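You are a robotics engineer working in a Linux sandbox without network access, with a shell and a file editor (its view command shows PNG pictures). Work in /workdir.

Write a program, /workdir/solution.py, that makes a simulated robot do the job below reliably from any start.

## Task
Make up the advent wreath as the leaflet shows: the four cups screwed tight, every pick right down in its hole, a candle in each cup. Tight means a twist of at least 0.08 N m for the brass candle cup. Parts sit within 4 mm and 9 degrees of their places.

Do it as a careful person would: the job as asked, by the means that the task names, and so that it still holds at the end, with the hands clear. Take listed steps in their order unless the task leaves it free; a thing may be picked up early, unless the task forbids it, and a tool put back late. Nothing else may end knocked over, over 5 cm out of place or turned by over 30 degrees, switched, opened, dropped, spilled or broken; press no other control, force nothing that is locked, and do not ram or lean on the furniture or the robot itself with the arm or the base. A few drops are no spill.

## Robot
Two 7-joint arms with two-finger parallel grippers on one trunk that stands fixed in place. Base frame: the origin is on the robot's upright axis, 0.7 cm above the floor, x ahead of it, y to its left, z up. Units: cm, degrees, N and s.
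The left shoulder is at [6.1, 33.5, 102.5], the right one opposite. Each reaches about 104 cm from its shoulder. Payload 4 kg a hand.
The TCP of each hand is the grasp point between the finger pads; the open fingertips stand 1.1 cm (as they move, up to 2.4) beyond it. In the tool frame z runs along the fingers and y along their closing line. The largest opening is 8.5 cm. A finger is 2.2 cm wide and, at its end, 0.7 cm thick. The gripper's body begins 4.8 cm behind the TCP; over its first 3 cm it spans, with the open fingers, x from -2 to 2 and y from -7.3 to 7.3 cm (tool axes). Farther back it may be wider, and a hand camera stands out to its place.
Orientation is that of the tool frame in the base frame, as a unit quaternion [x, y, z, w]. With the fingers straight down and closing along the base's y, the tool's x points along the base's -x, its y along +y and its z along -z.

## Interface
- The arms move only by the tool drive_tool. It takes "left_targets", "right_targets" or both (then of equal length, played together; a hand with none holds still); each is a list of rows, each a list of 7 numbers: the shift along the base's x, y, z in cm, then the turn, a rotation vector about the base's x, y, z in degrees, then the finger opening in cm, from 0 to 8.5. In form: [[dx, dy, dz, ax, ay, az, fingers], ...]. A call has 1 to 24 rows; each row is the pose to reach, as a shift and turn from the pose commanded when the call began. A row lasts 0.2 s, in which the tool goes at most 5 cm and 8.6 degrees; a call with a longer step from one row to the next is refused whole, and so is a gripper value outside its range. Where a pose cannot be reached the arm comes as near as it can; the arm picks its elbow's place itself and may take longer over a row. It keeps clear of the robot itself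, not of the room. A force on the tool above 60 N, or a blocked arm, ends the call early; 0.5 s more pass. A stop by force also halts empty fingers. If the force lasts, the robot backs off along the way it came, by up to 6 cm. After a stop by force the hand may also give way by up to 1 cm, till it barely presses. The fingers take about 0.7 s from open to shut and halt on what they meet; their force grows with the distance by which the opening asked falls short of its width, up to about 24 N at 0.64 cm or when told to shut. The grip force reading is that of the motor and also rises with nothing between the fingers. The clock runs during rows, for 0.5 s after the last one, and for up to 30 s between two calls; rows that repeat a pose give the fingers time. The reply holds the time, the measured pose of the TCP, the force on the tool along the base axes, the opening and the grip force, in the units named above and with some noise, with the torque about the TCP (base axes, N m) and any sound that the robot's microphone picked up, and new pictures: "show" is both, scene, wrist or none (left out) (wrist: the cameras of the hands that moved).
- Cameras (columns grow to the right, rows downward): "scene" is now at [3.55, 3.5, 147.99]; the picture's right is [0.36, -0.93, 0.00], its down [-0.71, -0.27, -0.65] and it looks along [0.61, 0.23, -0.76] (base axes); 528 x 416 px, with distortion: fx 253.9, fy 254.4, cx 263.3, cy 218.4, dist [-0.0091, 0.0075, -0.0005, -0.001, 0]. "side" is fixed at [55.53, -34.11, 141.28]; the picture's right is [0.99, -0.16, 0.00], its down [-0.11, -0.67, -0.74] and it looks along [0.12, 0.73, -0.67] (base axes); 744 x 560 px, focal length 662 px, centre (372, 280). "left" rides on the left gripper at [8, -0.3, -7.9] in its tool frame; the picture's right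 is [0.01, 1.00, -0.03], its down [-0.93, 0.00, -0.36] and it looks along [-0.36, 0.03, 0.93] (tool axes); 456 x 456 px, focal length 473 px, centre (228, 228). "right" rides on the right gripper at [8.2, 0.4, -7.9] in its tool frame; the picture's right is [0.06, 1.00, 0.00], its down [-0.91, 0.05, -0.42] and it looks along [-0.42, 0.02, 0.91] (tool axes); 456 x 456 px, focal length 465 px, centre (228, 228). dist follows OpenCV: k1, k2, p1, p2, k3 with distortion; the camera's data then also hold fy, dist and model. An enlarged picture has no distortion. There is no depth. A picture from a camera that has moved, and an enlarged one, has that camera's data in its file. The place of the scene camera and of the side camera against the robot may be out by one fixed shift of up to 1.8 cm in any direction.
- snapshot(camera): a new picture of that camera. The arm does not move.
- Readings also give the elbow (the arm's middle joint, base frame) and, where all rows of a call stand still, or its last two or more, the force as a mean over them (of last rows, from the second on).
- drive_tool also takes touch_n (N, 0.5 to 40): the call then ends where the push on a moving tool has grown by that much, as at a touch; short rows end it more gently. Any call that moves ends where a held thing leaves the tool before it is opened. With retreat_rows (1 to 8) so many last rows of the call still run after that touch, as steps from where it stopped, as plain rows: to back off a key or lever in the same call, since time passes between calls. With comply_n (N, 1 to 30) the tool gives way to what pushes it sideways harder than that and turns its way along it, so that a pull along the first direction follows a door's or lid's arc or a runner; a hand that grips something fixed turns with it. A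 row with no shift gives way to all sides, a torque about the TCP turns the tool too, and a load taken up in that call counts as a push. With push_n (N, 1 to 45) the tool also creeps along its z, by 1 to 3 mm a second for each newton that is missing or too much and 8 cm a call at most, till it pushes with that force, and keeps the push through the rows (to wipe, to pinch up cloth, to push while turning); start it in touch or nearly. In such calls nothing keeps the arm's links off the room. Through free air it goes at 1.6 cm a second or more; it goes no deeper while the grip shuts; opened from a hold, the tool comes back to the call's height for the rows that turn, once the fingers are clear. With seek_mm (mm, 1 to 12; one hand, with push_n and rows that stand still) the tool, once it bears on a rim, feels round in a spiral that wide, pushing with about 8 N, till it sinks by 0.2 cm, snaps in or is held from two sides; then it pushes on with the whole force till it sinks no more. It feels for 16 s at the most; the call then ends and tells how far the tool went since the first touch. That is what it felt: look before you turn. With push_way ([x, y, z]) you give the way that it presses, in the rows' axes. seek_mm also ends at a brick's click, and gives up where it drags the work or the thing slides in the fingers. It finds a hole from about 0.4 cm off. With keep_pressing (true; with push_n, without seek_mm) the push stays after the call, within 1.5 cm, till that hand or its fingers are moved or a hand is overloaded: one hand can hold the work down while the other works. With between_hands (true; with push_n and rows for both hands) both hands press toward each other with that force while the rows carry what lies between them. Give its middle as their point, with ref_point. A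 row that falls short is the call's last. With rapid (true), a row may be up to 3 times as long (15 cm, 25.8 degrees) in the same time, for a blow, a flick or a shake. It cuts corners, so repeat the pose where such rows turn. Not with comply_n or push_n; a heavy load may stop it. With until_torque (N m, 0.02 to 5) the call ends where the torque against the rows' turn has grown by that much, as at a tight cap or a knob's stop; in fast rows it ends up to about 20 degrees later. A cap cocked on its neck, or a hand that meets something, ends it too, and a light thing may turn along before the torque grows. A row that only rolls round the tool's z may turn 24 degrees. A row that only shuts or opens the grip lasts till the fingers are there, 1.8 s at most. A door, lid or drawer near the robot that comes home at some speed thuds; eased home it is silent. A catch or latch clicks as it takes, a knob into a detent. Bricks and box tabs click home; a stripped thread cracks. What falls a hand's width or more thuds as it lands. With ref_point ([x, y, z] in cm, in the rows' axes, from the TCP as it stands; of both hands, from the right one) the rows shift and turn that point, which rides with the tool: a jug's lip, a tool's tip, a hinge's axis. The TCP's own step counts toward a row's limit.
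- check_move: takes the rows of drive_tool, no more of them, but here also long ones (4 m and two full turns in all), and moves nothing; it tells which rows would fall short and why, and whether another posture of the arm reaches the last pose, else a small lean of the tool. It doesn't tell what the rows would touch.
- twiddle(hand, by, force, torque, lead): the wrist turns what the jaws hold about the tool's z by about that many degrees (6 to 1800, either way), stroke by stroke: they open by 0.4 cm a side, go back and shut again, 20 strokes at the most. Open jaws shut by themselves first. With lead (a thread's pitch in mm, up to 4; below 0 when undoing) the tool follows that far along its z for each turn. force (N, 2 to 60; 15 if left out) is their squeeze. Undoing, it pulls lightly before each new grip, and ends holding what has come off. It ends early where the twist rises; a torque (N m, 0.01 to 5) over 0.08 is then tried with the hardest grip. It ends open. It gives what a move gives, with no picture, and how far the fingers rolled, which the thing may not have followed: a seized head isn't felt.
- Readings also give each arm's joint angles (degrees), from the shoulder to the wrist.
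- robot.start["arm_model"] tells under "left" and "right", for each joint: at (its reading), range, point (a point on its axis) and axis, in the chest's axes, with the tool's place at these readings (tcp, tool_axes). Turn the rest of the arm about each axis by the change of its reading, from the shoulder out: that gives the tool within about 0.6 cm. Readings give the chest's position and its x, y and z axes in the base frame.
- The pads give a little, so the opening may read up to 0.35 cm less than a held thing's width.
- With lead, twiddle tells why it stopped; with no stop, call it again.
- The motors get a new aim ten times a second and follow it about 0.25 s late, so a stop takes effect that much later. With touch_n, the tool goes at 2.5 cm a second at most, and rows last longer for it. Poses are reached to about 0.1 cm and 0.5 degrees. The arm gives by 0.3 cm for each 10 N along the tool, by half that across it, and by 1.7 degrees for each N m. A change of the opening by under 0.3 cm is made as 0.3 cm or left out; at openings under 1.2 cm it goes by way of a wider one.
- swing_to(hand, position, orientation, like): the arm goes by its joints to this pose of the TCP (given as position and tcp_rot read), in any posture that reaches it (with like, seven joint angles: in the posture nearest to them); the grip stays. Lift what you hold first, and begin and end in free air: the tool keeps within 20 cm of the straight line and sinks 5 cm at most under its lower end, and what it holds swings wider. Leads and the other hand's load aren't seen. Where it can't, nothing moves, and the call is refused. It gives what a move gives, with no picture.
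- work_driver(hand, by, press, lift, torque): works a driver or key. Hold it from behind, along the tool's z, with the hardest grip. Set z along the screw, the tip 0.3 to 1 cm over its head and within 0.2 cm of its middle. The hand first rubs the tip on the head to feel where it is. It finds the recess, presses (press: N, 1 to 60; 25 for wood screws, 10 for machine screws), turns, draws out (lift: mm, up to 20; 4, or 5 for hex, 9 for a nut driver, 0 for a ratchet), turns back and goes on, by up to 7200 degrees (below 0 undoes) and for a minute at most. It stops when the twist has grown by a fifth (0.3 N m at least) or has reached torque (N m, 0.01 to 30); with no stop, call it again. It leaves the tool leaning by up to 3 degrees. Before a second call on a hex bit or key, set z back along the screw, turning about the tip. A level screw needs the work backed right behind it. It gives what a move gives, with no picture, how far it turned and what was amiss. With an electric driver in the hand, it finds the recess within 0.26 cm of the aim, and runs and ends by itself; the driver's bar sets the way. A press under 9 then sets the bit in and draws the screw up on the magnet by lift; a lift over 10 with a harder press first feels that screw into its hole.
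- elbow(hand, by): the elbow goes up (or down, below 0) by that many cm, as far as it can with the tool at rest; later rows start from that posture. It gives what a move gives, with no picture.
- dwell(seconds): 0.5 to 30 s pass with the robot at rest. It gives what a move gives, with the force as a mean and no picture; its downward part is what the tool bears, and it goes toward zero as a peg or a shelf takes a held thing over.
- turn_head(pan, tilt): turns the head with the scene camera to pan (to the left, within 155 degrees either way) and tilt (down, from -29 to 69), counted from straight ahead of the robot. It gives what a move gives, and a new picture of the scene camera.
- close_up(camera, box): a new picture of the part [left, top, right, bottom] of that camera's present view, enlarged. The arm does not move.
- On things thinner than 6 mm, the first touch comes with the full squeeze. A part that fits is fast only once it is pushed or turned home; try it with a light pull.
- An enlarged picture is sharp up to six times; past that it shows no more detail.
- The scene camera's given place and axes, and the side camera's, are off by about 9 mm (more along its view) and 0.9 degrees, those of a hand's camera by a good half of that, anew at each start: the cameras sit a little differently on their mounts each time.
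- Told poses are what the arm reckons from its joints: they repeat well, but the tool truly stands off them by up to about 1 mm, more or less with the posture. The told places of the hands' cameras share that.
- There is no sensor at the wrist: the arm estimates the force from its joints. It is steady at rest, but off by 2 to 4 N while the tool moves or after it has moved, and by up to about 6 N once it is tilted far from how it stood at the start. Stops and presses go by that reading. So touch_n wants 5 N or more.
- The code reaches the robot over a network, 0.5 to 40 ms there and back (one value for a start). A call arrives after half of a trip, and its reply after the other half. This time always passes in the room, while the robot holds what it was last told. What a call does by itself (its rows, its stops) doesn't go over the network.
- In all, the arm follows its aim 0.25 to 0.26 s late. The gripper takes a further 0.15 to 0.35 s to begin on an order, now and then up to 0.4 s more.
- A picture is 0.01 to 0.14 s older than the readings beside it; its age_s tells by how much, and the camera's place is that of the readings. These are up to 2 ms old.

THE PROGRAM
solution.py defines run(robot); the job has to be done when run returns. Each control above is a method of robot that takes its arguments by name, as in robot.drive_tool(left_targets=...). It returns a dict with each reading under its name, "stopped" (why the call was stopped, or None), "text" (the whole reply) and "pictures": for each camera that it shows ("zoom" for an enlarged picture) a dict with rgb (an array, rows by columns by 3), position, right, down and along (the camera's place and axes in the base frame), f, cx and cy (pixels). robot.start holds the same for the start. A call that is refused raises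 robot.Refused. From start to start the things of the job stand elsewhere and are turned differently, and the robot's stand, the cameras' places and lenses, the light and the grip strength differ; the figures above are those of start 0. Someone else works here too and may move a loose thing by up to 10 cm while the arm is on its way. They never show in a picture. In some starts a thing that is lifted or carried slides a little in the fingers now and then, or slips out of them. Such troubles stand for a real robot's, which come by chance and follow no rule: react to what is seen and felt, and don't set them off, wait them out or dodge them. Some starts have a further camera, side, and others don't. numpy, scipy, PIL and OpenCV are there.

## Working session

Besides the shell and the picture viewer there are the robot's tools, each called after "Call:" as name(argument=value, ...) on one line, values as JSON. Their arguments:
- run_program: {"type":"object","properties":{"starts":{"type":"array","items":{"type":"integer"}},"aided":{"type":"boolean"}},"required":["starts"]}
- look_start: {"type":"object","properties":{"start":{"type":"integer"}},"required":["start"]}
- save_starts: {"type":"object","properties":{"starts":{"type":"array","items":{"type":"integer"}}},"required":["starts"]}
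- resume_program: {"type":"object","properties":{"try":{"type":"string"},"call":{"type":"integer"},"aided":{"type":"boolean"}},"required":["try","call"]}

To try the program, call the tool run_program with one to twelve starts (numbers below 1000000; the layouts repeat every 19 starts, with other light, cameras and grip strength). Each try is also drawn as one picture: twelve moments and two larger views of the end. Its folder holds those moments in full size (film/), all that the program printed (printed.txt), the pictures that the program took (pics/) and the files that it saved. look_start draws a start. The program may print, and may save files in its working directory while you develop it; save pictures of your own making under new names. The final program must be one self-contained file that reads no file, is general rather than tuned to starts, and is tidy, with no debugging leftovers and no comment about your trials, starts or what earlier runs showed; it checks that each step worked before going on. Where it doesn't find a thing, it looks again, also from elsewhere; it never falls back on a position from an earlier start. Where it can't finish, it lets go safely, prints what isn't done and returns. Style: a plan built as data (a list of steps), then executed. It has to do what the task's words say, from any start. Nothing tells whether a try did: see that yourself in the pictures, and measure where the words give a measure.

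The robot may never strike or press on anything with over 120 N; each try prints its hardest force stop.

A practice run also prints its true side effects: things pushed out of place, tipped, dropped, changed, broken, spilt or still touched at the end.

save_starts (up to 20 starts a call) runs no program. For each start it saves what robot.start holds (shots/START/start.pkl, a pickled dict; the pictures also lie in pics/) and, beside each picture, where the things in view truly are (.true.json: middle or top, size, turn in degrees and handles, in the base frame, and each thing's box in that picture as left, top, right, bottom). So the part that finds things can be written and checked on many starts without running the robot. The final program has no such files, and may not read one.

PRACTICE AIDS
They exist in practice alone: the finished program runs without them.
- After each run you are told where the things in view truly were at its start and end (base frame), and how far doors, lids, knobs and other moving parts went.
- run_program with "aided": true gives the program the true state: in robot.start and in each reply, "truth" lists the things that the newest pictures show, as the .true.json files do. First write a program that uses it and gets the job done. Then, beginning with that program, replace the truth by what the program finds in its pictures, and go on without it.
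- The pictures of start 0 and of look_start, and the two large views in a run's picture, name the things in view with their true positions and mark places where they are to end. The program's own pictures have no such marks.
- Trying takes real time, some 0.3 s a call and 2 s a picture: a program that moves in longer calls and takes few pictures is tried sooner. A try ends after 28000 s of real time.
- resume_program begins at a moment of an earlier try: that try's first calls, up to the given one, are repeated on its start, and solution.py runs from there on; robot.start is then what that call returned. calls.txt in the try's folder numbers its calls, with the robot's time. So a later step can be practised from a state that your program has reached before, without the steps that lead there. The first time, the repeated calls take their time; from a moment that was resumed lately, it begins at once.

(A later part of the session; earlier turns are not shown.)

```bash
cd /workdir && cat src/c_arm.py src/b3_parts.py; cat dev/wrap.py dev/drops.py dev/ed.py
```

```text
# ---------------------------------------------------------------- one arm
class Arm:
    """Moves one hand and takes pictures with its camera."""

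    def __init__(self, robot, name, readings):
        self.robot, self.name, self.readings = robot, name, readings
        self.side = 1 if name == "left" else -1
        chest = Pose(np.array(readings["chest position"]), np.array(readings["chest axes"]).T)
        self.shoulder = chest.apply(np.array(readings["arm_model"][name]["point"][1]))
        self.home = Pose(self.shoulder + [30, 0, 3], tool_axes(0, 5))
        self.aim = self.pose    # the pose that was last commanded
        self.opening = MAX_OPENING
        self.load = None        # the held part, in the tool frame
        self.unreached = []     # steep poses that the arm has failed to reach
        picture = View.of(readings["pictures"][name])
        self.lens = replace(picture, pose=self.pose.inverse() @ picture.pose)
        self.correction = Pose(np.zeros(3), np.eye(3))
        self.wood_colour = None

    # ---- readings
    def reading(self, key):
        return np.array(self.readings[f"{self.name}_{key}"])

    @property
    def pose(self):
        axes = Rotation.from_quat(self.reading("tcp_rot")).as_matrix()
        return Pose(self.reading("position"), axes)

    @property
    def width(self):
        return float(self.reading("width"))

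    @property
    def twist(self):
        return self.reading("wrist_torque")[2]

    @property
    def held(self):
        return self.load.moved(self.pose)

    def bulk(self):
        """Points on the hand and on what it holds, in the tool frame."""
        clouds, load = [hand_points(max(self.opening, self.width))], self.load
        if load:
            clouds += [load.skin(), load.rings(8)[0] - load.unseen_slide * load.axis]
        return np.vstack(clouds)

    def call(self, control, **arguments):
        try:
            reply = getattr(self.robot, control)(**arguments)
        except self.robot.Refused as refusal:
            raise Setback(f"{control} was refused: {refusal}") from refusal
        self.readings.update(reply)
        return reply

    # ---- reach
    def bearing(self, point):
        return azimuth_of(point - self.shoulder)

    def lean_and_twist(self, pose):
        """The tool's lean from straight down, and its camera's azimuth before that lean.

        The azimuth is counted so that it never passes the stop of the last joint."""
        lean = swing(-UP, pose.axes[:, 2])
        bearing = self.bearing(pose.wrist)
        return lean, bearing + wrap(azimuth_of(turn(-lean) @ pose.axes[:, 0]) - bearing)

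    def posture(self, pose):
        """Joint angles that give about this pose with the elbow up."""
        span = pose.wrist - self.shoulder
        length = np.clip(norm(span), NEAREST_WRIST, UPPER_ARM + FOREARM - 0.1)
        at_shoulder, at_elbow = np.degrees(np.arccos([
            (UPPER_ARM ** 2 + length ** 2 - FOREARM ** 2) / (2 * UPPER_ARM * length),
            (length ** 2 - UPPER_ARM ** 2 - FOREARM ** 2) / (2 * UPPER_ARM * FOREARM)]))
        raised, bearing = angle_between(span, UP) - at_shoulder, azimuth_of(span)
        pitch = np.degrees(np.arctan2(pose.axes[:, 2] @ heading(bearing), pose.axes[2, 2])) % 360
        twist = self.lean_and_twist(pose)[1] - bearing
        return np.array([-self.side * bearing, raised, 0.0, at_elbow, 0.0,
                         pitch - raised - at_elbow, -self.side * twist])

    def strain(self, pose):
        """How awkward the pose is for the arm; infinite if it is out of reach."""
        span, lean = pose.wrist - self.shoulder, pose.lean
        if not (NEAREST_WRIST < norm(span) < FARTHEST_WRIST and span[0] > 18 and lean < 62):
            return np.inf
        _, raised, _, at_elbow, _, bend, twist = self.posture(pose)
        forearm = tool_axes(azimuth_of(span), 180 - raised - at_elbow)[:, 2] @ pose.axes
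        last_joint = azimuth_of(forearm) if angle_between(forearm, UP) > 25 else twist
        from_other_hand = np.array([pose.place, pose.wrist])[:, :2] - self.home.place[:2] * [1, -1]
        if not -15 < bend < 108 or max(abs(twist), abs(last_joint)) > 150:
            return np.inf
        if norm(from_other_hand).min() < 19 or any(map(pose.is_near, self.unreached)):
            return np.inf
        stretch = max(norm(span) - FARTHEST_WRIST + 5, NEAREST_WRIST + 5 - norm(span), 0)
        return (twist / 60) ** 2 * (1 + lean / 15) + (lean / 28) ** 2 + (stretch / 4) ** 2

    def leaned_into_reach(self, pose, pivot):
        """The pose, leaned about the pivot as far as it takes to bring the wrist within reach."""
        step = np.cross(heading(self.bearing(pivot)), UP)
        for _ in range(45):
            if norm(pose.wrist - self.shoulder) < FARTHEST_WRIST + 0.5:
                break
            pose = pose.turned(step, pivot)
        return pose

    # ---- moves
    def line(self, start, end, step=4.5):
        """Poses from start to end, close enough together for one row each."""
        (lean0, twist0), (lean1, twist1) = self.lean_and_twist(start), self.lean_and_twist(end)
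        angle = norm(lean1 - lean0) + abs(twist1 - twist0)
        count = int(np.ceil(max(norm(end.place - start.place) / step, angle / 8, 1)))
        return [Pose(start.place + t * (end.place - start.place),
                     turn(lean0 + t * (lean1 - lean0)) @ tool_axes(twist0 + t * (twist1 - twist0)))
                for t in np.arange(1, count + 1) / count]

    def follow(self, poses, **options):
        """Drives through the poses; returns why it stopped early, or an empty text."""
        for first in range(0, len(poses), 24):
            batch = poses[first:first + 24]
            rows = [[*map(float, pose.place - self.aim.place),
                     *map(float, rotvec_of(pose.axes @ self.aim.axes.T)), float(self.opening)]
                    for pose in batch]
            reply = self.call("drive_tool", **{f"{self.name}_targets": rows}, **options)
            stopped = reply["stopped"] or ""
            self.aim = self.pose if stopped else batch[-1]
            if self.load and ("left the tool" in stopped or self.width < 0.5 * self.load.width):
                kind, self.load = self.load.kind, None
                raise Setback(f"the {kind} slipped out of the fingers")
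            if stopped:
                return stopped
        return ""

    def move(self, *waypoints, step=4.5):
        """Goes through free air by way of the waypoints, and checks that the hand got there."""
        corners = [self.aim, *waypoints]
        poses = [pose for a, b in zip(corners, waypoints) for pose in self.line(a, b, step)]
        stopped = self.follow(poses + poses[-1:])
        self.aim = self.pose
        if stopped or not self.pose.is_near(poses[-1], 1.0, 4):
            if poses[-1].lean > 25:
                self.unreached.append(poses[-1])
            raise Setback(f"the {self.name} hand fell short ({stopped or 'out of reach'})")

    def raised(self, pose, by):
        return self.leaned_into_reach(pose.shifted(by * UP), pose.place + by * UP)

    def feel(self, end, step, force=6):
        """Goes toward the pose until something is touched; tells whether it was."""
        return bool(self.follow(self.line(self.aim, end, step), touch_n=force))

    def fingers(self, opening):
        self.opening = min(opening, MAX_OPENING)
        if self.follow([self.aim]) and self.follow([self.aim]):
            raise Setback(f"the {self.name} fingers were stopped")

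    def let_go(self):
        """Opens the fingers a little and lifts them off."""
        self.load = None
        self.fingers(self.width + 1.0)
        self.move(self.raised(self.pose, 5.5), step=2)

    def swing_home(self):
        self.call("swing_to", hand=self.name, position=self.home.place.tolist(),
                  orientation=Rotation.from_matrix(self.home.axes).as_quat().tolist(),
                  like=self.posture(self.home).tolist())
        self.aim = self.pose

    # ---- pictures
    def camera(self, pose):
        return pose @ self.lens.pose @ self.correction

    def viewpoint(self, target, distance, axes):
        """The tool's pose with these axes that has the target in the middle of the picture."""
        return Pose(target - self.camera(Pose(np.zeros(3), axes)).apply(distance * UP), axes)

    def view_from(self, pose):
        """The camera as it is at that pose of the tool, with what hides part of its picture."""
        clouds = [*finger_points(self.width), *([self.load.skin()] if self.load else [])]
        return replace(self.lens, pose=self.camera(pose), wood=self.wood_colour,
                       hand=tuple(pose.apply(cloud) for cloud in clouds))

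    def picture(self):
        return View.of(self.call("snapshot", camera=self.name)["pictures"][self.name])

    def look(self):
        picture = self.picture()
        return replace(self.view_from(self.pose), rgb=picture.rgb,
                       pose=picture.pose @ self.correction)

# ---------------------------------------------------------------- seeing the parts
# The ways in which a fit may move a part: each is a shift and a turn.
SLIDE = [(1, 0, 0, 0, 0, 0), (0, 1, 0, 0, 0, 0)]
RISE = [(0, 0, 0.7, 0, 0, 0)]
LEAN = [(0, 0, 0, 25, 0, 0), (0, 0, 0, 0, 25, 0), (0, 0, 0, 0, 0, 25)]


def pieces_in_view(view, part):
    """Each piece's material and surface, nearest first; an upright part's lowest is hidden."""
    pieces = [(material, part.rings(32, steps).reshape(-1, 3))
              for material, steps in part.pieces[int(part.upright):]]
    return pieces[::-1] if (view.pose.place - part.middle) @ part.axis > 0 else pieces


def outline(view, part):
    """The part's edges in the picture, piece by piece: (material, points, outward directions)."""
    nearer = []
    for material, cloud in pieces_in_view(view, part):
        order = cv2.convexHull(np.float32(view.project(cloud)), returnPoints=False).ravel()
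        corners = cloud[np.r_[order, order[0]]] - view.pose.place
        sides = unit(np.cross(corners[1:], corners[:-1]))
        lengths = np.r_[0, np.cumsum(norm(np.diff(unit(corners), axis=0)) * norm(corners[1:]))]
        at = np.arange(0.05, lengths[-1], 0.2)
        rays = np.stack([np.interp(at, lengths, values) for values in corners.T], -1)
        shown = view.shows(rays + view.pose.place)
        for other in nearer:
            shown &= (rays @ other.T).max(axis=1) > 0.03
        nearer.append(sides)
        if shown.any():
            outward = sides[np.searchsorted(lengths, at[shown]) - 1]
            yield material, rays[shown] + view.pose.place, outward


def match(view, material, points, outward, width):
    """How much the picture looks like an edge of that material at each point, up to 2.

    Silver mirrors its surroundings at its rim, so its colour counts for little."""
    on = view.project(points)
    step = view.project(points + width * outward) - on
    right, down = np.moveaxis(unit(step), -1, 0)
    grain, stuff = sample(view.grain, on), view.stuff[material]
    change = sample(stuff, on - step) - sample(stuff, on + step)
    return (grain[..., 0] * (right ** 2 - down ** 2) + grain[..., 1] * 2 * right * down
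            + change * (0.2 if material == "silver" else 1.0))


def fitted(part, views, ways, reaches=(0.6, 0.4, 0.25, 0.15, 0.1, 0.06)):
    """The part, moved in those ways till its edges match the pictures."""
    scatter = np.random.default_rng(0).normal(size=(100, len(ways)))
    scatter = np.vstack([scatter, -scatter])
    for reach in reaches:
        shifts, leans = np.hsplit(reach * scatter @ ways, 2)
        leans = leans - np.outer(leans @ part.axis, part.axis)
        scores = -1e-3 * norm(scatter)
        for view in views:
            for material, points, outward in outline(view, part):
                moved = (points - part.middle) @ turn(-leans) + part.middle + shifts[:, None]
                scores += match(view, material, moved, outward, 0.1 + 0.7 * reach).sum(axis=1)
        best = np.argsort(-scores)[:4]
        shift, lean = shifts[best].mean(axis=0), leans[best].mean(axis=0)
        part = part.moved(Pose(shift, np.eye(3)).turned(lean, part.middle + shift))
    return part


def coverage(view, part):
    """The area of the part's picture in square cm, and how much of it shows the right material."""
    free, sums = view.clear > 0, np.zeros(2)
    for material, cloud in pieces_in_view(view, part):
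        mask = free & (view.mask([cloud]) > 0)
        sums += np.count_nonzero(mask), view.stuff[material][mask].sum()
        free &= ~mask
    return sums / view.pixels_per_cm(part.middle) ** 2


def edge_support(view, part):
    """The length of the part's edges in the picture in cm, and the sum of their match."""
    matches = np.concatenate([match(view, *piece, 0.2) for piece in outline(view, part)] + [[0]])
    return 0.2 * np.array([len(matches), matches.sum()])


def sharpness(views, part):
    """The mean match of the part's edges."""
    length, matched = np.sum([edge_support(view, part) for view in views], axis=0)
    return matched / length


def merit(views, part):
    """How well the part, just so, accounts for the pictures."""
    total = 0.0
    for view in views:
        total += coverage(view, part) @ [-1, 2] + edge_support(view, part) @ [-0.5, 1]
        if part.kind == "boxwood":
            berries = np.vdot(view.mask([part.skin()]), view.stuff["wax"])
            facing = unit(view.pose.place - part.middle) @ part.axis
            total += 3 * facing * (min(berries / view.pixels_per_cm(part.middle) ** 2, 1.5) - 0.7)
    return total / len(views)


def glitter(view, point):
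    """How much fine bright detail there is round the point, and how bright its brightest is."""
    size = view.pixels_per_cm(point)
    blue = cv2.getRectSubPix(view.tones, (int(2 * size),) * 2, tuple(view.project(point)))[..., 2]
    detail = cv2.morphologyEx(blue, cv2.MORPH_TOPHAT, disc(size))
    return np.percentile(detail, 97), np.percentile(blue, 98)


def glitters_like(kind, views, point):
    """Balls and cones are both grey: a ball has a glint, a cone has many pale tips."""
    if kind not in ("ball", "cone"):
        return True
    detail, glint = np.mean([glitter(view, point) for view in views], axis=0)
    return detail > 0.35 and (glint > 0.4 * detail - 0.14) == (kind == "ball")


def in_sight(view, part, share=0.8):
    return view.shows(part.rings(8, part.pieces[-1][1])).mean() > share


def is_there(views, part):
    area, right = np.sum([coverage(view, part) for view in views], axis=0)
    return right > 0.4 * area and sharpness(views, part) > (0.35 if part.kind == "ball" else 0.6)


def slippage(before, now, part):
    """How far the held part has slid down since the earlier picture of the same hand."""
    before, now = (replace(now, rgb=view.rgb, hand=now.hand[:2]) for view in (before, now))
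    points, slides = part.skin(96), np.arange(0, 2.5, 0.1)
    was, found = [sample(view.grain, view.project(cloud)) * view.shows(cloud)[..., None]
                  for view, cloud in ((before, points), (now, points - slides[:, None, None] * UP))]
    return slides[np.argmax((was * found).sum(axis=(1, 2)) * (1 - 0.05 * slides))]


def roundness(view, radius):
    """How well a circle of so many pixels round each pixel follows the picture's edges."""
    down, right = np.mgrid[-int(radius) - 3:int(radius) + 4, -int(radius) - 3:int(radius) + 4]
    ring = ramp(abs(np.hypot(right, down) / radius - 0.95), 0.12, 0.0)
    doubled = 2 * np.arctan2(down, right)
    return sum(cv2.filter2D(view.grain[..., i] * view.clear, -1, ring * wave(doubled) / ring.sum())
               for i, wave in enumerate((np.cos, np.sin)))


def blobs(view, part):
    """The pixels at which a part like this one, about as far away, may be."""
    radius = part.radius * view.pixels_per_cm(part.middle)
    stuff = view.stuff[part.pieces[-1][0]] * view.clear
    amount = blurred(stuff, 0.4 * radius)
    likeness = amount - cv2.blur(stuff, (int(5 * radius),) * 2) + roundness(view, radius)
    return peaks(np.where((amount > 0.4) & (likeness > 0.55), likeness, 0), radius, 10)


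def rested(part, view, pixel, levels):
    """The part on the pixel's ray, in each way that it can rest on one of the levels."""
    return [part.shifted(view.on_level(pixel, level + anchor[2] - part.lowest) - anchor)
            for level, anchor in product(levels, part.anchors)]


def recognise(views, like, pixel, levels):
    """The part of that kind at this pixel of the first view, or None.

    It is taken to stand upright unless another posture fits clearly better."""
    def placed(axis):
        return max(rested(replace(like, axis=axis), views[0], pixel, levels),
                   key=lambda part: sum(coverage(view, part) @ [-0.4, 1] for view in views))

    ways, worth = SLIDE + RISE * (len(views) > 1), partial(merit, views)
    best = fitted(placed(UP), views, ways)
    if len(views) > 1 or sharpness(views, best) < 1.15:
        axes = [turn(circle(tilt, 12)) @ UP for tilt in SHAPES[like.kind].rests]
        rough = sorted((fitted(placed(axis), views, ways + LEAN, (0.5, 0.3))
                        for axis in np.vstack(axes)), key=worth)
        other = max((fitted(part, views, ways + LEAN) for part in rough[-3:] + [best]), key=worth)
        if other.upright:
            best = max(best, fitted(other.stood_up(), views, ways), key=worth)
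        if worth(other) > worth(best) + 2.5:
            best = other
    if is_there(views, best) and glitters_like(best.kind, views, best.middle):
        return best
    return None


# ======== dev wrapper
import pickle as _pk, time as _tm, traceback as _tb, builtins as _bi
np.set_printoptions(precision=2,suppress=True,linewidth=200)
_NOTES=[]; _P=[None]
def _note(*a):
    _NOTES.append('%4d %6.1f '%(_P[0].n,_P[0].t)+' '.join(str(x) for x in a))
def print(*a):
    _note('PRINT',*a); _bi.print(_P[0].n,*[str(x)[:110] for x in a])
def _fmt(x):
    if isinstance(x,Part): return f'{x.kind}{x.foot}'+('' if x.axis[2]>.9999 else f'<{angle_between(x.axis,UP):.0f}@{azimuth_of(x.axis):.0f}')
    if isinstance(x,Transfer): return f'T({x.cost:.1f} {x.arm.name} {_fmt(x.take)} {_fmt(x.give)})'
    if isinstance(x,Pose): return f'{x.place}l{angle_between(x.axes[:,2],-UP):.0f}@{azimuth_of(x.axes[:,2]):.0f}c{azimuth_of(x.axes[:,0]):.0f}'
    if isinstance(x,Arm): return x.name
    if isinstance(x,Strokes): return f'S({x.arm.name} {_fmt(x.start)} sweep {x.sweep:.0f} turned {x.turned:.0f})'
    if isinstance(x,(tuple,list)): return '('+' '.join(_fmt(y) for y in x)+')'
    if isinstance(x,(View,Bench,Job)) or callable(x) or (isinstance(x,np.ndarray) and x.size>6): return ''
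    if isinstance(x,float): return f'{x:.2f}'
    return str(x)
def _trace(owner,name,extra=None):
    f=owner[name] if isinstance(owner,dict) else getattr(owner,name)
    def g(*a,**k):
        t=_tm.process_time(); n=_P[0].n
        try: r=f(*a,**k)
        except Setback as e: _note(name,_fmt(a),'FAILED'); raise
        _note(name,_fmt(a),'->',_fmt(r),extra(*a) if extra else '','calls',_P[0].n-n,'cpu %.1f'%(_tm.process_time()-t)); return r
    owner.__setitem__(name,g) if isinstance(owner,dict) else setattr(owner,name,g)
_sl=lambda b:f'slice {b.slice.centre} {b.slice.yaw:.1f} {b.slice.scale:.3f}'
for _n in ('plan_regrip','plan_rescue','plan_strokes','slippage'): _trace(globals(),_n)
for _n in ('inspect','put_down','tighten','place','recover'): _trace(Job,_n)
_trace(Job,'gauge_slice',lambda j,*a:_sl(j.bench)); _trace(Job,'find_slice',lambda j:_sl(j.bench))
_trace(Job,'survey',lambda j:_fmt(j.bench.leaflet)+_fmt(j.bench.loose))
_trace(Job,'take',lambda j,p,*a:f'{j.arm.name} w {j.arm.width/p.width:.2f}')
_trace(Job,'insert',lambda j,s,*a:f'off {j.arm.held.foot-j.bench.slice.seated(s).foot} f {j.arm.reading("ft_force")}')
_trace(Bench,'relocate',lambda b,*a:_sl(b)); _trace(Arm,'swing_home'); _trace(Strokes,'run_down',lambda s:f'{s.arm.reading("wrist_torque")[2]}')
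class _Proxy:
    def __init__(s,r):
        s._r=r; s.start=r.start; s.Refused=r.Refused; s.n=0; s.t=0; s.job=None
        s._log=[dict(name='start',args={},reply=s._slim(r.start),mark={},stack=[])]
    def _slim(s,r): return {k:({c:{a:(cv2.imencode('.png',np.asarray(b))[1].tobytes() if a=='rgb' else b) for a,b in p.items()} for c,p in v.items()} if k=='pictures' else v) for k,v in r.items() if k!='arm_model' or '_log' not in s.__dict__}
    def _state(s):
        j=s.job; P=lambda p:(p.kind,p.scale,p.foot,p.axis)
        if not j or not j.bench: return {}
        b=j.bench; a=j.arm
        return dict(slice=(b.slice.centre,b.slice.yaw,b.slice.scale),loose=[P(p) for p in b.loose],filled=[(x.kind,x.angle) for x in b.filled],leaflet=b.leaflet and (b.leaflet.place,b.leaflet.axes),arm=a.name,load=a.load and P(a.load),corr=(a.correction.place,a.correction.axes),wood=a.wood_colour,aim=(a.aim.place,a.aim.axes))
    def __getattr__(s,name):
        f=getattr(s._r,name)
        def call(**k):
            s.n+=1; st=[x.name for x in _tb.extract_stack()[4:-2] if x.name!='g']; m=s._state()
            try: r=_meddle(s,name,k,st) or f(**k)
            except s.Refused as e:
                s._log.append(dict(name=name,args=k,reply={'refused':str(e)},mark=m,stack=st)); raise
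            s.t=r.get('time_s',s.t); s._log.append(dict(name=name,args=k,reply=s._slim(r),mark=m,stack=st)); r.pop('truth',None); return r
        return call
def _meddle(s,name,k,st): return None
_init=Job.__init__
def _i(self,robot): _init(self,robot); robot.job=self
Job.__init__=_i
_run=run
def run(robot):
    p=_P[0]=_Proxy(robot); t=_tm.time()
    try: _run(p)
    except Exception as e: _note(_tb.format_exc()); _bi.print('CRASH',repr(e)[:150])
    finally:
        _pk.dump(p._log,open('log.pkl','wb')); open('notes.txt','w').write('\n'.join(_NOTES)+'\n'); _bi.print('real %.0f cpu %.0f'%(_tm.time()-t,_tm.process_time()))

_DROP={}
def _meddle(s,name,k,st):
    j=s.job
    if name!='drive_tool' or not j or not j.arm.load: return None
    if not _DROP:
        rng=_DROP['rng']=np.random.default_rng(int(j.bench.slice.centre[0]*1000))
        _DROP.update(cup=[rng.integers(0,2),rng.integers(2,5)],ball=[rng.integers(0,3)],cone=[rng.integers(0,3)],boxwood=[rng.integers(0,6)],candle=[rng.integers(0,6)])
    key=j.arm.name+'_targets'; kind=j.arm.load.kind; rng=_DROP['rng']
    if 'take' in st and rng.random()<0.12:
        d=float(rng.uniform(.4,dict(cup=1.1,candle=3).get(kind,.95))); w=j.arm.width+.8
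        for rows in ([[0]*6+[w]],[[0,0,d,0,0,0,w]]*2,[[0]*7]): s._r.drive_tool(**{key:rows})
        _note('SLIDE',kind,round(d,2)); return s._r.drive_tool(**{key:[[r[0],r[1],max(0,r[2]-d)]+r[3:] for r in k[key]]})
    if 'sight_seat' not in st: return None
    _DROP[kind]=[x-1 for x in _DROP[kind]]
    if -1 not in _DROP[kind]: return None
    rows=k[key]; i=int(rng.integers(0,max(1,len(rows)-3)))
    rows=[list(r) for r in rows[:i+4]]
    for r in rows[i:]: r[6]=j.arm.width+1.0
    s._r.drive_tool(**{key:rows}); s._r.drive_tool(**{key:[[0,0,z,0,0,0,rows[-1][6]] for z in (2,4)]})
    r=s._r.drive_tool(**{key:[[0]*7]}); r['stopped']='the held thing left the tool'
    _note('DROP',kind,np.array(r[j.arm.name+'_position'])-4*UP)
    return r
def sub(f,a,b,count=1):
    p='/workdir/'+(f if '/' in f else 'src/'+f); s=open(p).read()
    assert s.count(a)>=1,(f,a[:70]); assert count!=1 or s.count(a)==1,('many',f,a[:70]); open(p,'w').write(s.replace(a,b))
def between(f,a,z,b):
    p='/workdir/'+(f if '/' in f else 'src/'+f); s=open(p).read(); i=s.index(a); j=s.index(z,i+1) if z else len(s); open(p,'w').write(s[:i]+b+s[j:])
```

```bash
cd /workdir && cat dev/rp.py dev/t_rec.py dev/ti.py; ls; ls runs 2>/dev/null | tail -20
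```

```text
"""replay helpers for runs made with dev/wrap.py"""
import sys; sys.path.insert(0,'/workdir/dev')
from data import *
for f in sorted(glob.glob('/workdir/src/*.py')): exec(compile(open(f).read(),f,'exec'))
LEN=dict(cup=3.2,ball=5.5,cone=6.1,boxwood=5.4,candle=11.)
NAMES={'brass candle cup':'cup','silver ball pick':'ball','frosted cone pick':'cone','boxwood pick':'boxwood','tall red candle':'candle'}
def run_log(name): return load(glob.glob('/workdir/runs/'+name)[0])
def tool_pose(st,h): return Pose(np.array(st[h+'_position']),Rotation.from_quat(st[h+'_tcp_rot']).as_matrix())
def bench_at(L,n):
    m=L[n]['mark']; b=Bench(Slice(*m['slice'])); b.loose=[Part(*p) for p in m['loose']]
    b.filled=[s for k in m['filled'] for s in CUPS+PICKS+CANDLES if (s.kind,s.angle)==k]
    b.leaflet=m['leaflet'] and Pose(*m['leaflet']); return b
def view_at(L,n):
    l=L[n]; m=l['mark']; st=l['state']; h=list(l['reply']['pictures'])[0]; v=View.of(pic(l)); P=tool_pose(st,h)
    clouds=[*finger_points(min(8.5,st[h+'_width']))]+([Part(*m['load']).skin()] if m['load'] else [])
    return replace(v,pose=v.pose@Pose(*m['corr']),wood=m['wood'],hand=tuple(P.apply(c) for c in clouds))
def arms_at(L,n):
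    st=dict(L[n]['state']); st['pictures']={c:pic(L[0],c) for c in ('left','right')}; arms=[]
    for h in ('left','right'):
        s0=dict(L[0]['state']); s0['pictures']=st['pictures']; a=Arm(None,h,s0); a.readings=st; a.aim=a.pose
        ms=[l['mark'] for l in L[:n+1] if l['mark'].get('arm')==h]
        if ms: m=ms[-1]; a.correction=Pose(*m['corr']); a.wood_colour=m['wood']; a.load=m['load'] and Part(*m['load'])
        a.opening=0 if a.load else 8.5; arms.append(a)
    return arms
def truth_at(L,n):
    return [(NAMES.get(t['name'],t['name']),np.array(t['centre']),t['tilt'],t['yaw']) for t in L[n]['reply'].get('truth') or L[n]['state'].get('truth') or []]
def draw(v,parts=(),pts=(),pts2=(),k=1.5,img=None):
    img=v.rgb if img is None else img
    if img.ndim==2: img=np.uint8(255*np.dstack([np.clip(img,0,1)]*3))
    im=cv2.resize(img,None,fx=k,fy=k,interpolation=cv2.INTER_CUBIC); P=lambda p:tuple(np.int32(np.clip((v.project(p)+.5)*k,-9999,9999)).tolist())
    cs,_=cv2.findContours(np.uint8(cv2.resize(v.clear,None,fx=k,fy=k)>.5),cv2.RETR_LIST,cv2.CHAIN_APPROX_NONE); cv2.drawContours(im,cs,-1,(255,128,0),1)
    for p in parts:
        for m,q,_ in outline(v,p):
            for x in q: cv2.circle(im,P(x),1,(0,255,255),-1)
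    for p in pts: cv2.drawMarker(im,P(p),(0,255,0),cv2.MARKER_CROSS,12,1)
    for p in pts2: cv2.circle(im,P(p),8,(255,0,255),1)
    return im
def full_bench_at(L,n):
    """bench with the rack map rebuilt from the pictures that were noted"""
    first=next(k for k,l in enumerate(L) if l['mark']); b=Bench(Slice(*L[first]['mark']['slice']))
    for k in range(n):
        l=L[k]; st=l['stack']
        if l['name']=='snapshot' and ('survey' in st or 'recover' in st or 'look_round' in st or ('inspect' in st and 'inspect' not in L[k-2]['stack'])):
            j=next(j for j in range(k+1,len(L)) if 'survey' not in L[j]['stack']); m=bench_at(L,j); b.slice=m.slice; v=view_at(L,k)
            b.note_racks(v,v.clear*(1-v.mask(p.skin() for p in m.loose+m.seated)))
    m=bench_at(L,next(j for j,l in enumerate(L) if 'place' in l['stack'])); b.spare_spots=[np.r_[p.foot[:2],m.slice.table_height] for p in m.loose if p.kind=='cup']
    m=bench_at(L,n); b.slice,b.loose,b.filled,b.leaflet=m.slice,m.loose,m.filled,m.leaflet
    return b
"""offline: random fallen poses -> does the planner get the part home?"""
from rp import *
from multiprocessing import Pool
import collections
def fall(b,kind,rng,near):
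    w=b.slice
    for _ in range(500):
        tilt=rng.choice(SHAPES[kind].rests); axis=turn(tilt*heading(rng.uniform(0,360)))@UP
        xy=near[:2]+rng.normal(size=2)*6; on=norm(xy-w.centre[:2])<w.radius-1
        p=Part(kind,w.scale,np.zeros(3),axis).put_on(np.r_[xy,w.centre[2] if on else w.table_height])
        ok=lambda p:b.clearance(p.skin(24)+.3*UP)>-.25 and b.leaflet.inverse().apply(p.middle)[0]>-34 and (on or (norm((p.skin(24)-w.centre)[:,:2])>w.radius).all())
        if not ok(p): continue
        d=unit(np.cross(axis,UP))*rng.choice([-.2,.2])
        if not on and rng.random()<.6:
            for _ in range(30):
                if ok(p.shifted(d)): p=p.shifted(d)
        return p
def one(a):
    d,seed=a; L=load(d); rng=np.random.default_rng(seed); out=[]
    ns=[n for n,l in enumerate(L) if 'sight_seat' in l['stack'] and l['name']=='snapshot']
    b0=full_bench_at(L,ns[-1])
    for n in ns:
        m=bench_at(L,n); b=copy(b0); b.slice,b.loose,b.filled=m.slice,m.loose,m.filled
        seat=next(s for s in CUPS+PICKS+CANDLES if s not in b.filled); goal=b.slice.seated(seat); arms=arms_at(L,n)
        if KINDS and seat.kind not in KINDS: continue
        for x in arms: x.load=None; x.opening=8.5
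        p=fall(b,seat.kind,rng,b.slice.centre+rng.uniform(4,16)*heading(rng.uniform(0,360))); p0=p; moves=0; res='loop'
        if p is None: continue
        for _ in range(4):
            t=plan_handling(b,arms,p,goal)
            if not t: res='none'; break
            moves+=1
            if t.goal is goal: res='ok'; break
            p=t.goal
        F=Pose(b.slice.centre,b.leaflet.axes).inverse(); q=p0.moved(F)
        out.append((seat.kind,seat.angle,res,moves,d[-11:],n,q.middle,angle_between(q.axis,UP),azimuth_of(q.axis),t.cost if t else 0))
    return out
KINDS=sys.argv[2:]
if __name__=='__main__':
    cv2.setNumThreads(0)
    ds=[d for d in sorted(glob.glob('/workdir/runs/01[47]_*')) if d[-11:] not in('014_start13','/014_start7')]
    with Pool() as P: R=sum(P.map(one,[(d,100*s+i) for i,d in enumerate(ds) for s in range(int(sys.argv[1]))],1),[])
    pickle.dump(R,open('rec.pkl','wb'))
    for k in SHAPES: print(k,sorted(collections.Counter((r[2],r[3]) for r in R if r[0]==k).items()))
    for r in sorted(R,key=lambda r:r[:3]):
        if r[2]!='ok': print(*r[:6],r[6].round(0),'%.0f@%.0f'%r[7:9])
from rp import *
for d in sorted(glob.glob('/workdir/runs/'+sys.argv[1])):
    L=load(d); cur=[]; least=int(sys.argv[2]) if len(sys.argv)>2 else 4; counts=[]
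    for n,l in enumerate(L+[dict(stack=[],args={})]):
        if 'insert' in l['stack']:
            if 'touch_n' in l['args'] and l['mark']['load']: cur.append(n)
        elif cur:
            m=L[cur[0]]['mark']; h=m['arm']; load_=Part(*m['load']); b=bench_at(L,cur[0]); f0=load_.moved(tool_pose(L[cur[0]]['state'],h)).foot
            seat=min((s for s in CUPS+PICKS+CANDLES if s.kind==load_.kind),key=lambda s:norm((b.slice.seated(s).foot-f0)[:2])); g=b.slice.seated(seat)
            counts.append(f'{load_.kind[:3]}{len(cur)}')
            if len(cur)>=least:
                P=tool_pose(L[cur[0]-1]['state'],h); T=[t for t in truth_at(L,cur[0]-1) if t[0]==load_.kind and norm(t[1]-P.place)<5]
                print(d[-11:],cur[0],seat,'tilt %.0f'%angle_between(P.axes[:,2],-UP),'in-hand err',[(t[1]-load_.moved(P).at(LEN[load_.kind]/2),t[2]) for t in T])
                print('   ',' '.join('(%.2f %.2f %.2f)'%tuple(load_.moved(tool_pose(L[k]['state'],h)).foot-g.foot-UP*seat.depth*g.scale) for k in (cur if len(cur)<=16 else cur[:12]+cur[-4:])))
            cur=[]
    print(d[-11:],' '.join(counts))
__pycache__
build.sh
dev
last.sh
mont.py
pics
runs
shots
solution.py
src
start0
summ.py
v
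016_start52
016_start53
016_start54
016_start56
016_start57
016_start58
016_start7
017_start53
017_start7
018_start48
018_start50
018_start52
018_start54
019_start67
019_start69
019_start71
020_start73
020_start75
020_start76
020_start90
```

```bash
cd /workdir && ls runs/020_start73; for r in runs/019_* runs/020_*; do echo $r $(grep -m1 -o 'gauge_slice.*' $r/notes.txt | sed 's/.*\] //' | cut -d' ' -f2); grep ' insert ' $r/notes.txt | sed -E 's/.*insert \( the ([a-z]+) at (-?[0-9]+) degrees.*-> ([0-9.-]+) .*calls ([0-9]+).*/\1:\3:\4/' | tr '\n' ' '; echo; done; cat src/b2_slice.py | sed -n 1,134p
```

```text
calls.txt
film
film.png
log.pkl
notes.txt
pics
printed.txt
solution.py
runs/019_start67 0.958
  81  156.2 insert ( the cup at -45 degrees ) -> None off [-0.    0.02  0.28] f [ 1.3 -0.1  0.1] calls 7 cpu 0.1  251  451.2 insert ( the cup at 45 degrees ) -> None off [-0.01  0.04  0.43] f [ 0.5 -0.3  0.9] calls 7 cpu 0.1  348  640.1 insert ( the cup at -135 degrees ) -> None off [ 0.03 -0.    0.56] f [-0.2 -0.5  2.2] calls 7 cpu 0.1  443  822.1 insert ( the cup at 135 degrees ) -> None off [ 0.09 -0.03  0.53] f [ 3.  -0.8  2.1] calls 7 cpu 0.1  545 1034.5 insert ( the cone at 0 degrees ) -> None off [-0.04 -0.02 -0.08] f [-2.  -1.6 10.1] calls 6 cpu 0.1  589 1114.0 insert ( the cone at 180 degrees ) -> None off [-0.    0.01  0.07] f [ 1.  -1.2  1.8] calls 6 cpu 0.1  659 1247.0 insert ( the ball at -90 degrees ) -> None off [ 0.09 -0.24  0.43] f [-0.7  0.2  1. ] calls 53 cpu 0.3  682 1288.5 insert ( the ball at 90 degrees ) -> None off [ 0.04 -0.03 -0.09] f [-3.1 -0.3 10.9] calls 6 cpu 0.1  759 1442.2 insert ( the boxwood at 0 degrees ) -> None off [0.15 0.13 0.57] f [-1.2 -1.2  0.4] calls 37 cpu 0.2  782 1484.2 insert ( the boxwood at 90 degrees ) -> None off [ 0.04 -0.01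  0.17] f [ 1.3 -1.4  1. ] calls 6 cpu 0.1  844 1605.6 insert ( the boxwood at -90 degrees ) FAILED  893 1704.0 insert ( the boxwood at -90 degrees ) -> None off [-0.09 -0.11  0.26] f [1.2 1.1 1.3] calls 25 cpu 0.2  938 1794.7 insert ( the boxwood at 180 degrees ) -> None off [-0.09  0.02  0.73] f [1.1 0.7 2.7] calls 9 cpu 0.1  963 1839.6 insert ( the candle at -45 degrees ) -> None off [-0.03  0.   -0.07] f [-1.9 -0.9  2. ] calls 6 cpu 0.2  986 1874.8 insert ( the candle at 45 degrees ) -> None off [ 0.01 -0.01 -0.27] f [-2.   2.2  5.9] calls 6 cpu 0.1 1009 1911.8 insert ( the candle at -135 degrees ) -> None off [-0.02  0.01 -0.04] f [ 0.  -0.5  9.9] calls 6 cpu 0.1 1032 1948.5 insert ( the candle at 135 degrees ) -> None off [-0.    0.02 -0.47] f [-1.5 -0.5  5.2] calls 6 cpu 0.1 
runs/019_start69 1.074
  84  171.5 insert ( the cup at -45 degrees ) -> None off [ 0.01 -0.    0.27] f [-2.4  2.2  2.4] calls 7 cpu 0.1  257  540.5 insert ( the cup at 45 degrees ) -> None off [0.01 0.04 0.44] f [1.2 0.9 0. ] calls 7 cpu 0.1  383  782.8 insert ( the cup at -135 degrees ) -> None off [-0.02 -0.02  0.5 ] f [-1.5  1.2  0.9] calls 7 cpu 0.1  468  957.9 insert ( the cup at 135 degrees ) -> None off [-0.07  0.06  0.4 ] f [ 0.1 -0.7  1.3] calls 11 cpu 0.1  547 1124.7 insert ( the cone at 0 degrees ) -> None off [ 0.1  -0.01  0.2 ] f [-1.7  0.9 -0.4] calls 6 cpu 0.1  570 1162.2 insert ( the cone at 180 degrees ) -> None off [ 0.13 -0.07  0.29] f [-0.3  0.3  1. ] calls 6 cpu 0.1  594 1207.0 insert ( the ball at -90 degrees ) -> None off [ 0.01  0.06 -0.24] f [-2.8 -0.7  9.1] calls 6 cpu 0.1  619 1254.4 insert ( the ball at 90 degrees ) -> None off [0.14 0.11 0.12] f [1.3 1.8 0.8] calls 7 cpu 0.1  642 1294.0 insert ( the boxwood at 0 degrees ) -> None off [ 0.01 -0.03  0.3 ] f [-0.4  0.3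 -0.2] calls 6 cpu 0.1  666 1336.0 insert ( the boxwood at 90 degrees ) -> None off [0.07 0.11 0.33] f [-1.3  1.1  1.6] calls 6 cpu 0.1  689 1373.0 insert ( the boxwood at -90 degrees ) -> None off [ 0.02 -0.    0.5 ] f [-0.4  1.7  1.9] calls 6 cpu 0.1  712 1415.8 insert ( the boxwood at 180 degrees ) -> None off [0.05 0.02 0.28] f [-1.3  3.2  2.3] calls 6 cpu 0.1  735 1454.8 insert ( the candle at -45 degrees ) -> None off [-0.02 -0.01  0.16] f [-1.9  2.1  0.7] calls 6 cpu 0.1 
runs/019_start71 0.969
  82  156.8 insert ( the cup at -45 degrees ) -> None off [ 0.05 -0.02  0.17] f [ 0.6 -2.7  0.5] calls 7 cpu 0.1  185  356.6 insert ( the cup at 45 degrees ) -> None off [0.08 0.02 0.11] f [-0.1  0.4  1.2] calls 7 cpu 0.1  295  575.4 insert ( the cup at -135 degrees ) -> None off [0.02 0.01 0.07] f [ 1.2 -0.6  0.9] calls 7 cpu 0.1  549 1173.9 insert ( the cup at 135 degrees ) -> None off [-0.    0.    0.11] f [1.2 1.1 0.9] calls 7 cpu 0.1  639 1359.1 insert ( the cone at 0 degrees ) -> None off [ 0.01 -0.06 -0.34] f [-4.2  2.   8. ] calls 6 cpu 0.1 
runs/020_start73 0.954
cup:0.48:8 cup:0.47:10 cup:0.49:8 cup:0.48:14 cone:1.91:10  671 1337.6 insert ( the cone at 180 degrees ) FAILED cone:0.90:8 ball:1.91:8 ball:1.90:12 boxwood:1.89:8 boxwood:1.89:7 boxwood:1.89:7 boxwood:1.92:7 candle:1.91:9 candle:1.92:9 candle:1.90:8 candle:1.91:9 
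runs/020_start75 0.961
cup:0.43:14 cup:0.50:8 cup:0.52:12 cup:0.51:12 cone:1.92:8 cone:1.92:12 ball:1.91:8 ball:2.10:40 boxwood:1.20:52  938 1908.6 insert ( the boxwood at 0 degrees ) FAILED 1102 2237.8 insert ( the boxwood at 0 degrees ) FAILED 1477 2981.2 insert ( the boxwood at 0 degrees ) FAILED 1641 3296.8 insert ( the boxwood at 0 degrees ) FAILED 1923 3813.4 insert ( the boxwood at 0 degrees ) FAILED 
runs/020_start76 0.931
cup:0.48:8 cup:0.46:7 cup:0.49:11 cup:0.48:7 cone:1.87:8 cone:1.86:50 ball:1.84:10 ball:1.84:8 boxwood:1.89:7 boxwood:1.85:7 boxwood:1.87:7 
runs/020_start90 0.970
cup:0.48:8 cup:0.45:8 cup:0.47:7 cup:0.45:16 cone:1.94:8 cone:1.93:8 ball:1.94:8 ball:1.93:8 boxwood:1.94:8 boxwood:1.29:51 boxwood:1.92:8 boxwood:1.95:8 candle:1.95:9 candle:1.95:9 candle:1.93:9 candle:1.98:9 
# ---------------------------------------------------------------- seeing the slice
def warm_patches(view):
    """The pixels of the largest wood-coloured patches."""
    warmth = np.float32(view.rgb[..., 0]) - view.rgb[..., 2]
    small = cv2.resize(warmth, None, fx=0.25, fy=0.25, interpolation=cv2.INTER_AREA)
    patches = blurred(small, 0.01 * view.focal) - blurred(small, 0.05 * view.focal)
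    return 4 * peaks(patches, 0.025 * view.focal, 3) + 1.5


def dark_dots(view, diameter):
    """The middles of dark spots, about that many pixels wide, on plain wood."""
    grey = blurred(view.rgb[..., 0], 0.08 * diameter)
    ground = cv2.medianBlur(np.uint8(grey), int(3.5 * diameter) | 1) + 1.0
    shade = np.float32(grey / ground)
    _, labels, stats, middles = cv2.connectedComponentsWithStats(np.uint8(shade < 0.6))
    dots = []
    for label in np.nonzero(abs(np.log(stats[:, 4] / (0.6 * diameter ** 2))) < 1.1)[0]:
        rim = middles[label] + circle(0.95 * diameter + 1.5, 24)[:, :2]
        around, colour = sample(grey, rim), sample(view.rgb, rim).mean(axis=0)
        rows, columns = np.nonzero(cv2.dilate(np.uint8(labels == label), disc(5)))
        across = around[:12] * around[12:]
        plain = around.min() > 0.35 * around.max() and across.min() > 0.5 * across.max()
        if plain and colour[0] > 1.05 * colour[2] and view.clear[rows, columns].all():
            weight = ramp(shade[rows, columns], 0.75, 0.3)
            dots.append(np.average(np.c_[columns, rows], axis=0, weights=weight))
    return np.reshape(dots, (-1, 2))


def as_complex(points):
    return points[..., 0] + 1j * points[..., 1]


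def pattern_fits(seen, pattern, alike=True):
    """Each way to lay two points of a flat pattern on two seen points, turning and scaling it.

    Points are complex numbers. Returns, for each way, the pattern's origin, its factor
    and how many of its points then lie on a seen one that is alike."""
    first, second = np.triu_indices(len(seen), 1)
    one, other = np.nonzero(1 - np.eye(len(pattern)))
    factor = np.divide.outer(seen[first] - seen[second], pattern[one] - pattern[other])
    origin = (seen[first, None] - factor * pattern[one]).ravel()
    factor = factor.ravel()
    gaps = abs((origin[:, None] + np.outer(factor, pattern))[..., None] - seen)
    misses = gaps.min(axis=-1, where=alike, initial=np.inf) / abs(factor)[:, None]
    return origin, factor, ramp(misses, 0.6, 0.1).sum(axis=1)


def spot_slice(view, near):
    """The slice, told by its eight holes and taken to be of nominal size, or None."""
    dots = dark_dots(view, 2 * HOLE_RADIUS * view.pixels_per_cm(near))[:40]
    seen = as_complex(view.on_level(dots, near[2]))
    origin, factor, hits = pattern_fits(seen, as_complex(Slice(np.zeros(3), 0.0, 1.0).holes))
    hits[abs(np.log(abs(factor))) > 0.35] = 0
    if hits.max(initial=0) < 6:
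        return None
    origin, factor = origin[hits.argmax()], factor[hits.argmax()]
    offset = np.array([origin.real, origin.imag, near[2]]) - view.pose.place
    return Slice(view.pose.place + offset / abs(factor), np.degrees(np.angle(factor)), 1.0)


def sight_holes(view, guess):
    """Which holes of the bare slice show at which pixels: (numbers, pixels), or None."""
    spotted = spot_slice(view, guess.centre)
    if spotted is None:
        return None
    holes = replace(spotted, yaw=guess.yaw + wrap(spotted.yaw - guess.yaw, 90.0)).holes
    resolution = view.pixels_per_cm(guess.centre)
    dots = dark_dots(view, 2 * HOLE_RADIUS * resolution)
    gaps = norm(view.project(holes)[:, None] - dots)
    numbers = np.nonzero(gaps.min(axis=1) < 0.5 * resolution)[0]
    return numbers, dots[gaps.argmin(axis=1)[numbers]]


def adjust(sightings, guess):
    """Fits the slice and the camera's true seat on its hand to holes seen from several sides.

    Returns the slice, the camera's correction and the pixels of misfit that are left."""
    def unpack(x):
        return Slice(x[:3], x[3], x[4]), Pose(x[5:8], turn(x[8:]))

    def misfit(x):
        wood, correction = unpack(x)
        errors = [replace(view, pose=view.pose @ correction).project(wood.holes[numbers]) - pixels
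                  for view, numbers, pixels in sightings]
        return np.concatenate([np.vstack(errors).ravel(), x[5:], [10 * (x[4] - 1)]])

    start = np.r_[guess.centre, guess.yaw, guess.scale, np.zeros(6)]
    fit = least_squares(misfit, start, loss="soft_l1", x_scale="jac")
    return (*unpack(fit.x), np.percentile(abs(fit.fun), 90))


def wood_colour(views, wood):
    points = np.vstack([wood.centre + circle(wood.scale * r, 120) for r in (4, 5, 6, 9.7)])
    return np.median(np.vstack([sample(view.rgb, view.project(points))[view.shows(points)]
                                for view in views]), axis=0)


def realigned(wood, marks, seen, alike, focus):
    """The slice, moved so that its marks lie on seen points, and how many of them then do.

    The marks near the focus count most."""
    marks, seen, focus = (as_complex(points - wood.centre) for points in (marks, seen, focus))
    origin, factor, hits = pattern_fits(seen, marks, alike)
    hits[(abs(abs(factor) - 1) > 0.05) | (abs(np.angle(factor)) > np.pi / 4) | (hits < 2.7)] = 0
    pairs = alike & (abs(marks[:, None] - seen) < 0.8)
    if hits.max(initial=0) > pairs.sum():
        moved = origin[hits.argmax()] + factor[hits.argmax()] * marks
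        pairs = alike & (abs(moved[:, None] - seen) < 0.8)
    if not pairs.any():
        return wood, 0
    marks, seen = marks[pairs.nonzero()[0]], seen[pairs.nonzero()[1]]
    angle = np.angle(1 + np.vdot(marks - marks.mean(), seen - seen.mean()))
    shift = np.average(seen - np.exp(1j * angle) * marks, weights=1 / (4 + abs(marks - focus) ** 2))
    centre = wood.centre + [shift.real, shift.imag, 0]
    return Slice(centre, wood.yaw + np.degrees(angle), wood.scale), len(marks)


def find_leaflet(views, wood):
    """The middle of the leaflet's lower edge, with the x axis pointing away from the slice."""
    azimuths = azimuth_of(wood.centre) + np.arange(-90, 90, 2.0)
    back = heading(azimuths)[:, None, None]
    points = (np.r_[wood.centre[:2], wood.table_height]
              + np.arange(wood.radius + 1, 30, 0.5)[:, None, None] * back
              + np.arange(-34, 35, 2.0)[:, None] * np.cross(UP, back))
    edge = sum(view.shows(points) * (view.amount("paper", points + 0.7 * back) - 0.2
                                     - view.amount("paper", points - 0.7 * back)) for view in views)
    count = int(LEAFLET_WIDTH / 2)
    totals = np.lib.stride_tricks.sliding_window_view(edge, count, axis=-1).sum(axis=-1)
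    totals -= 0.5 * abs(np.linspace(-1, 1, totals.shape[-1]))
    i, j, k = np.unravel_index(totals.argmax(), totals.shape)
    if totals.max() < 4:
        return None
    return Pose(points[i, j, k + count // 2], turn(azimuths[i] * UP))
```

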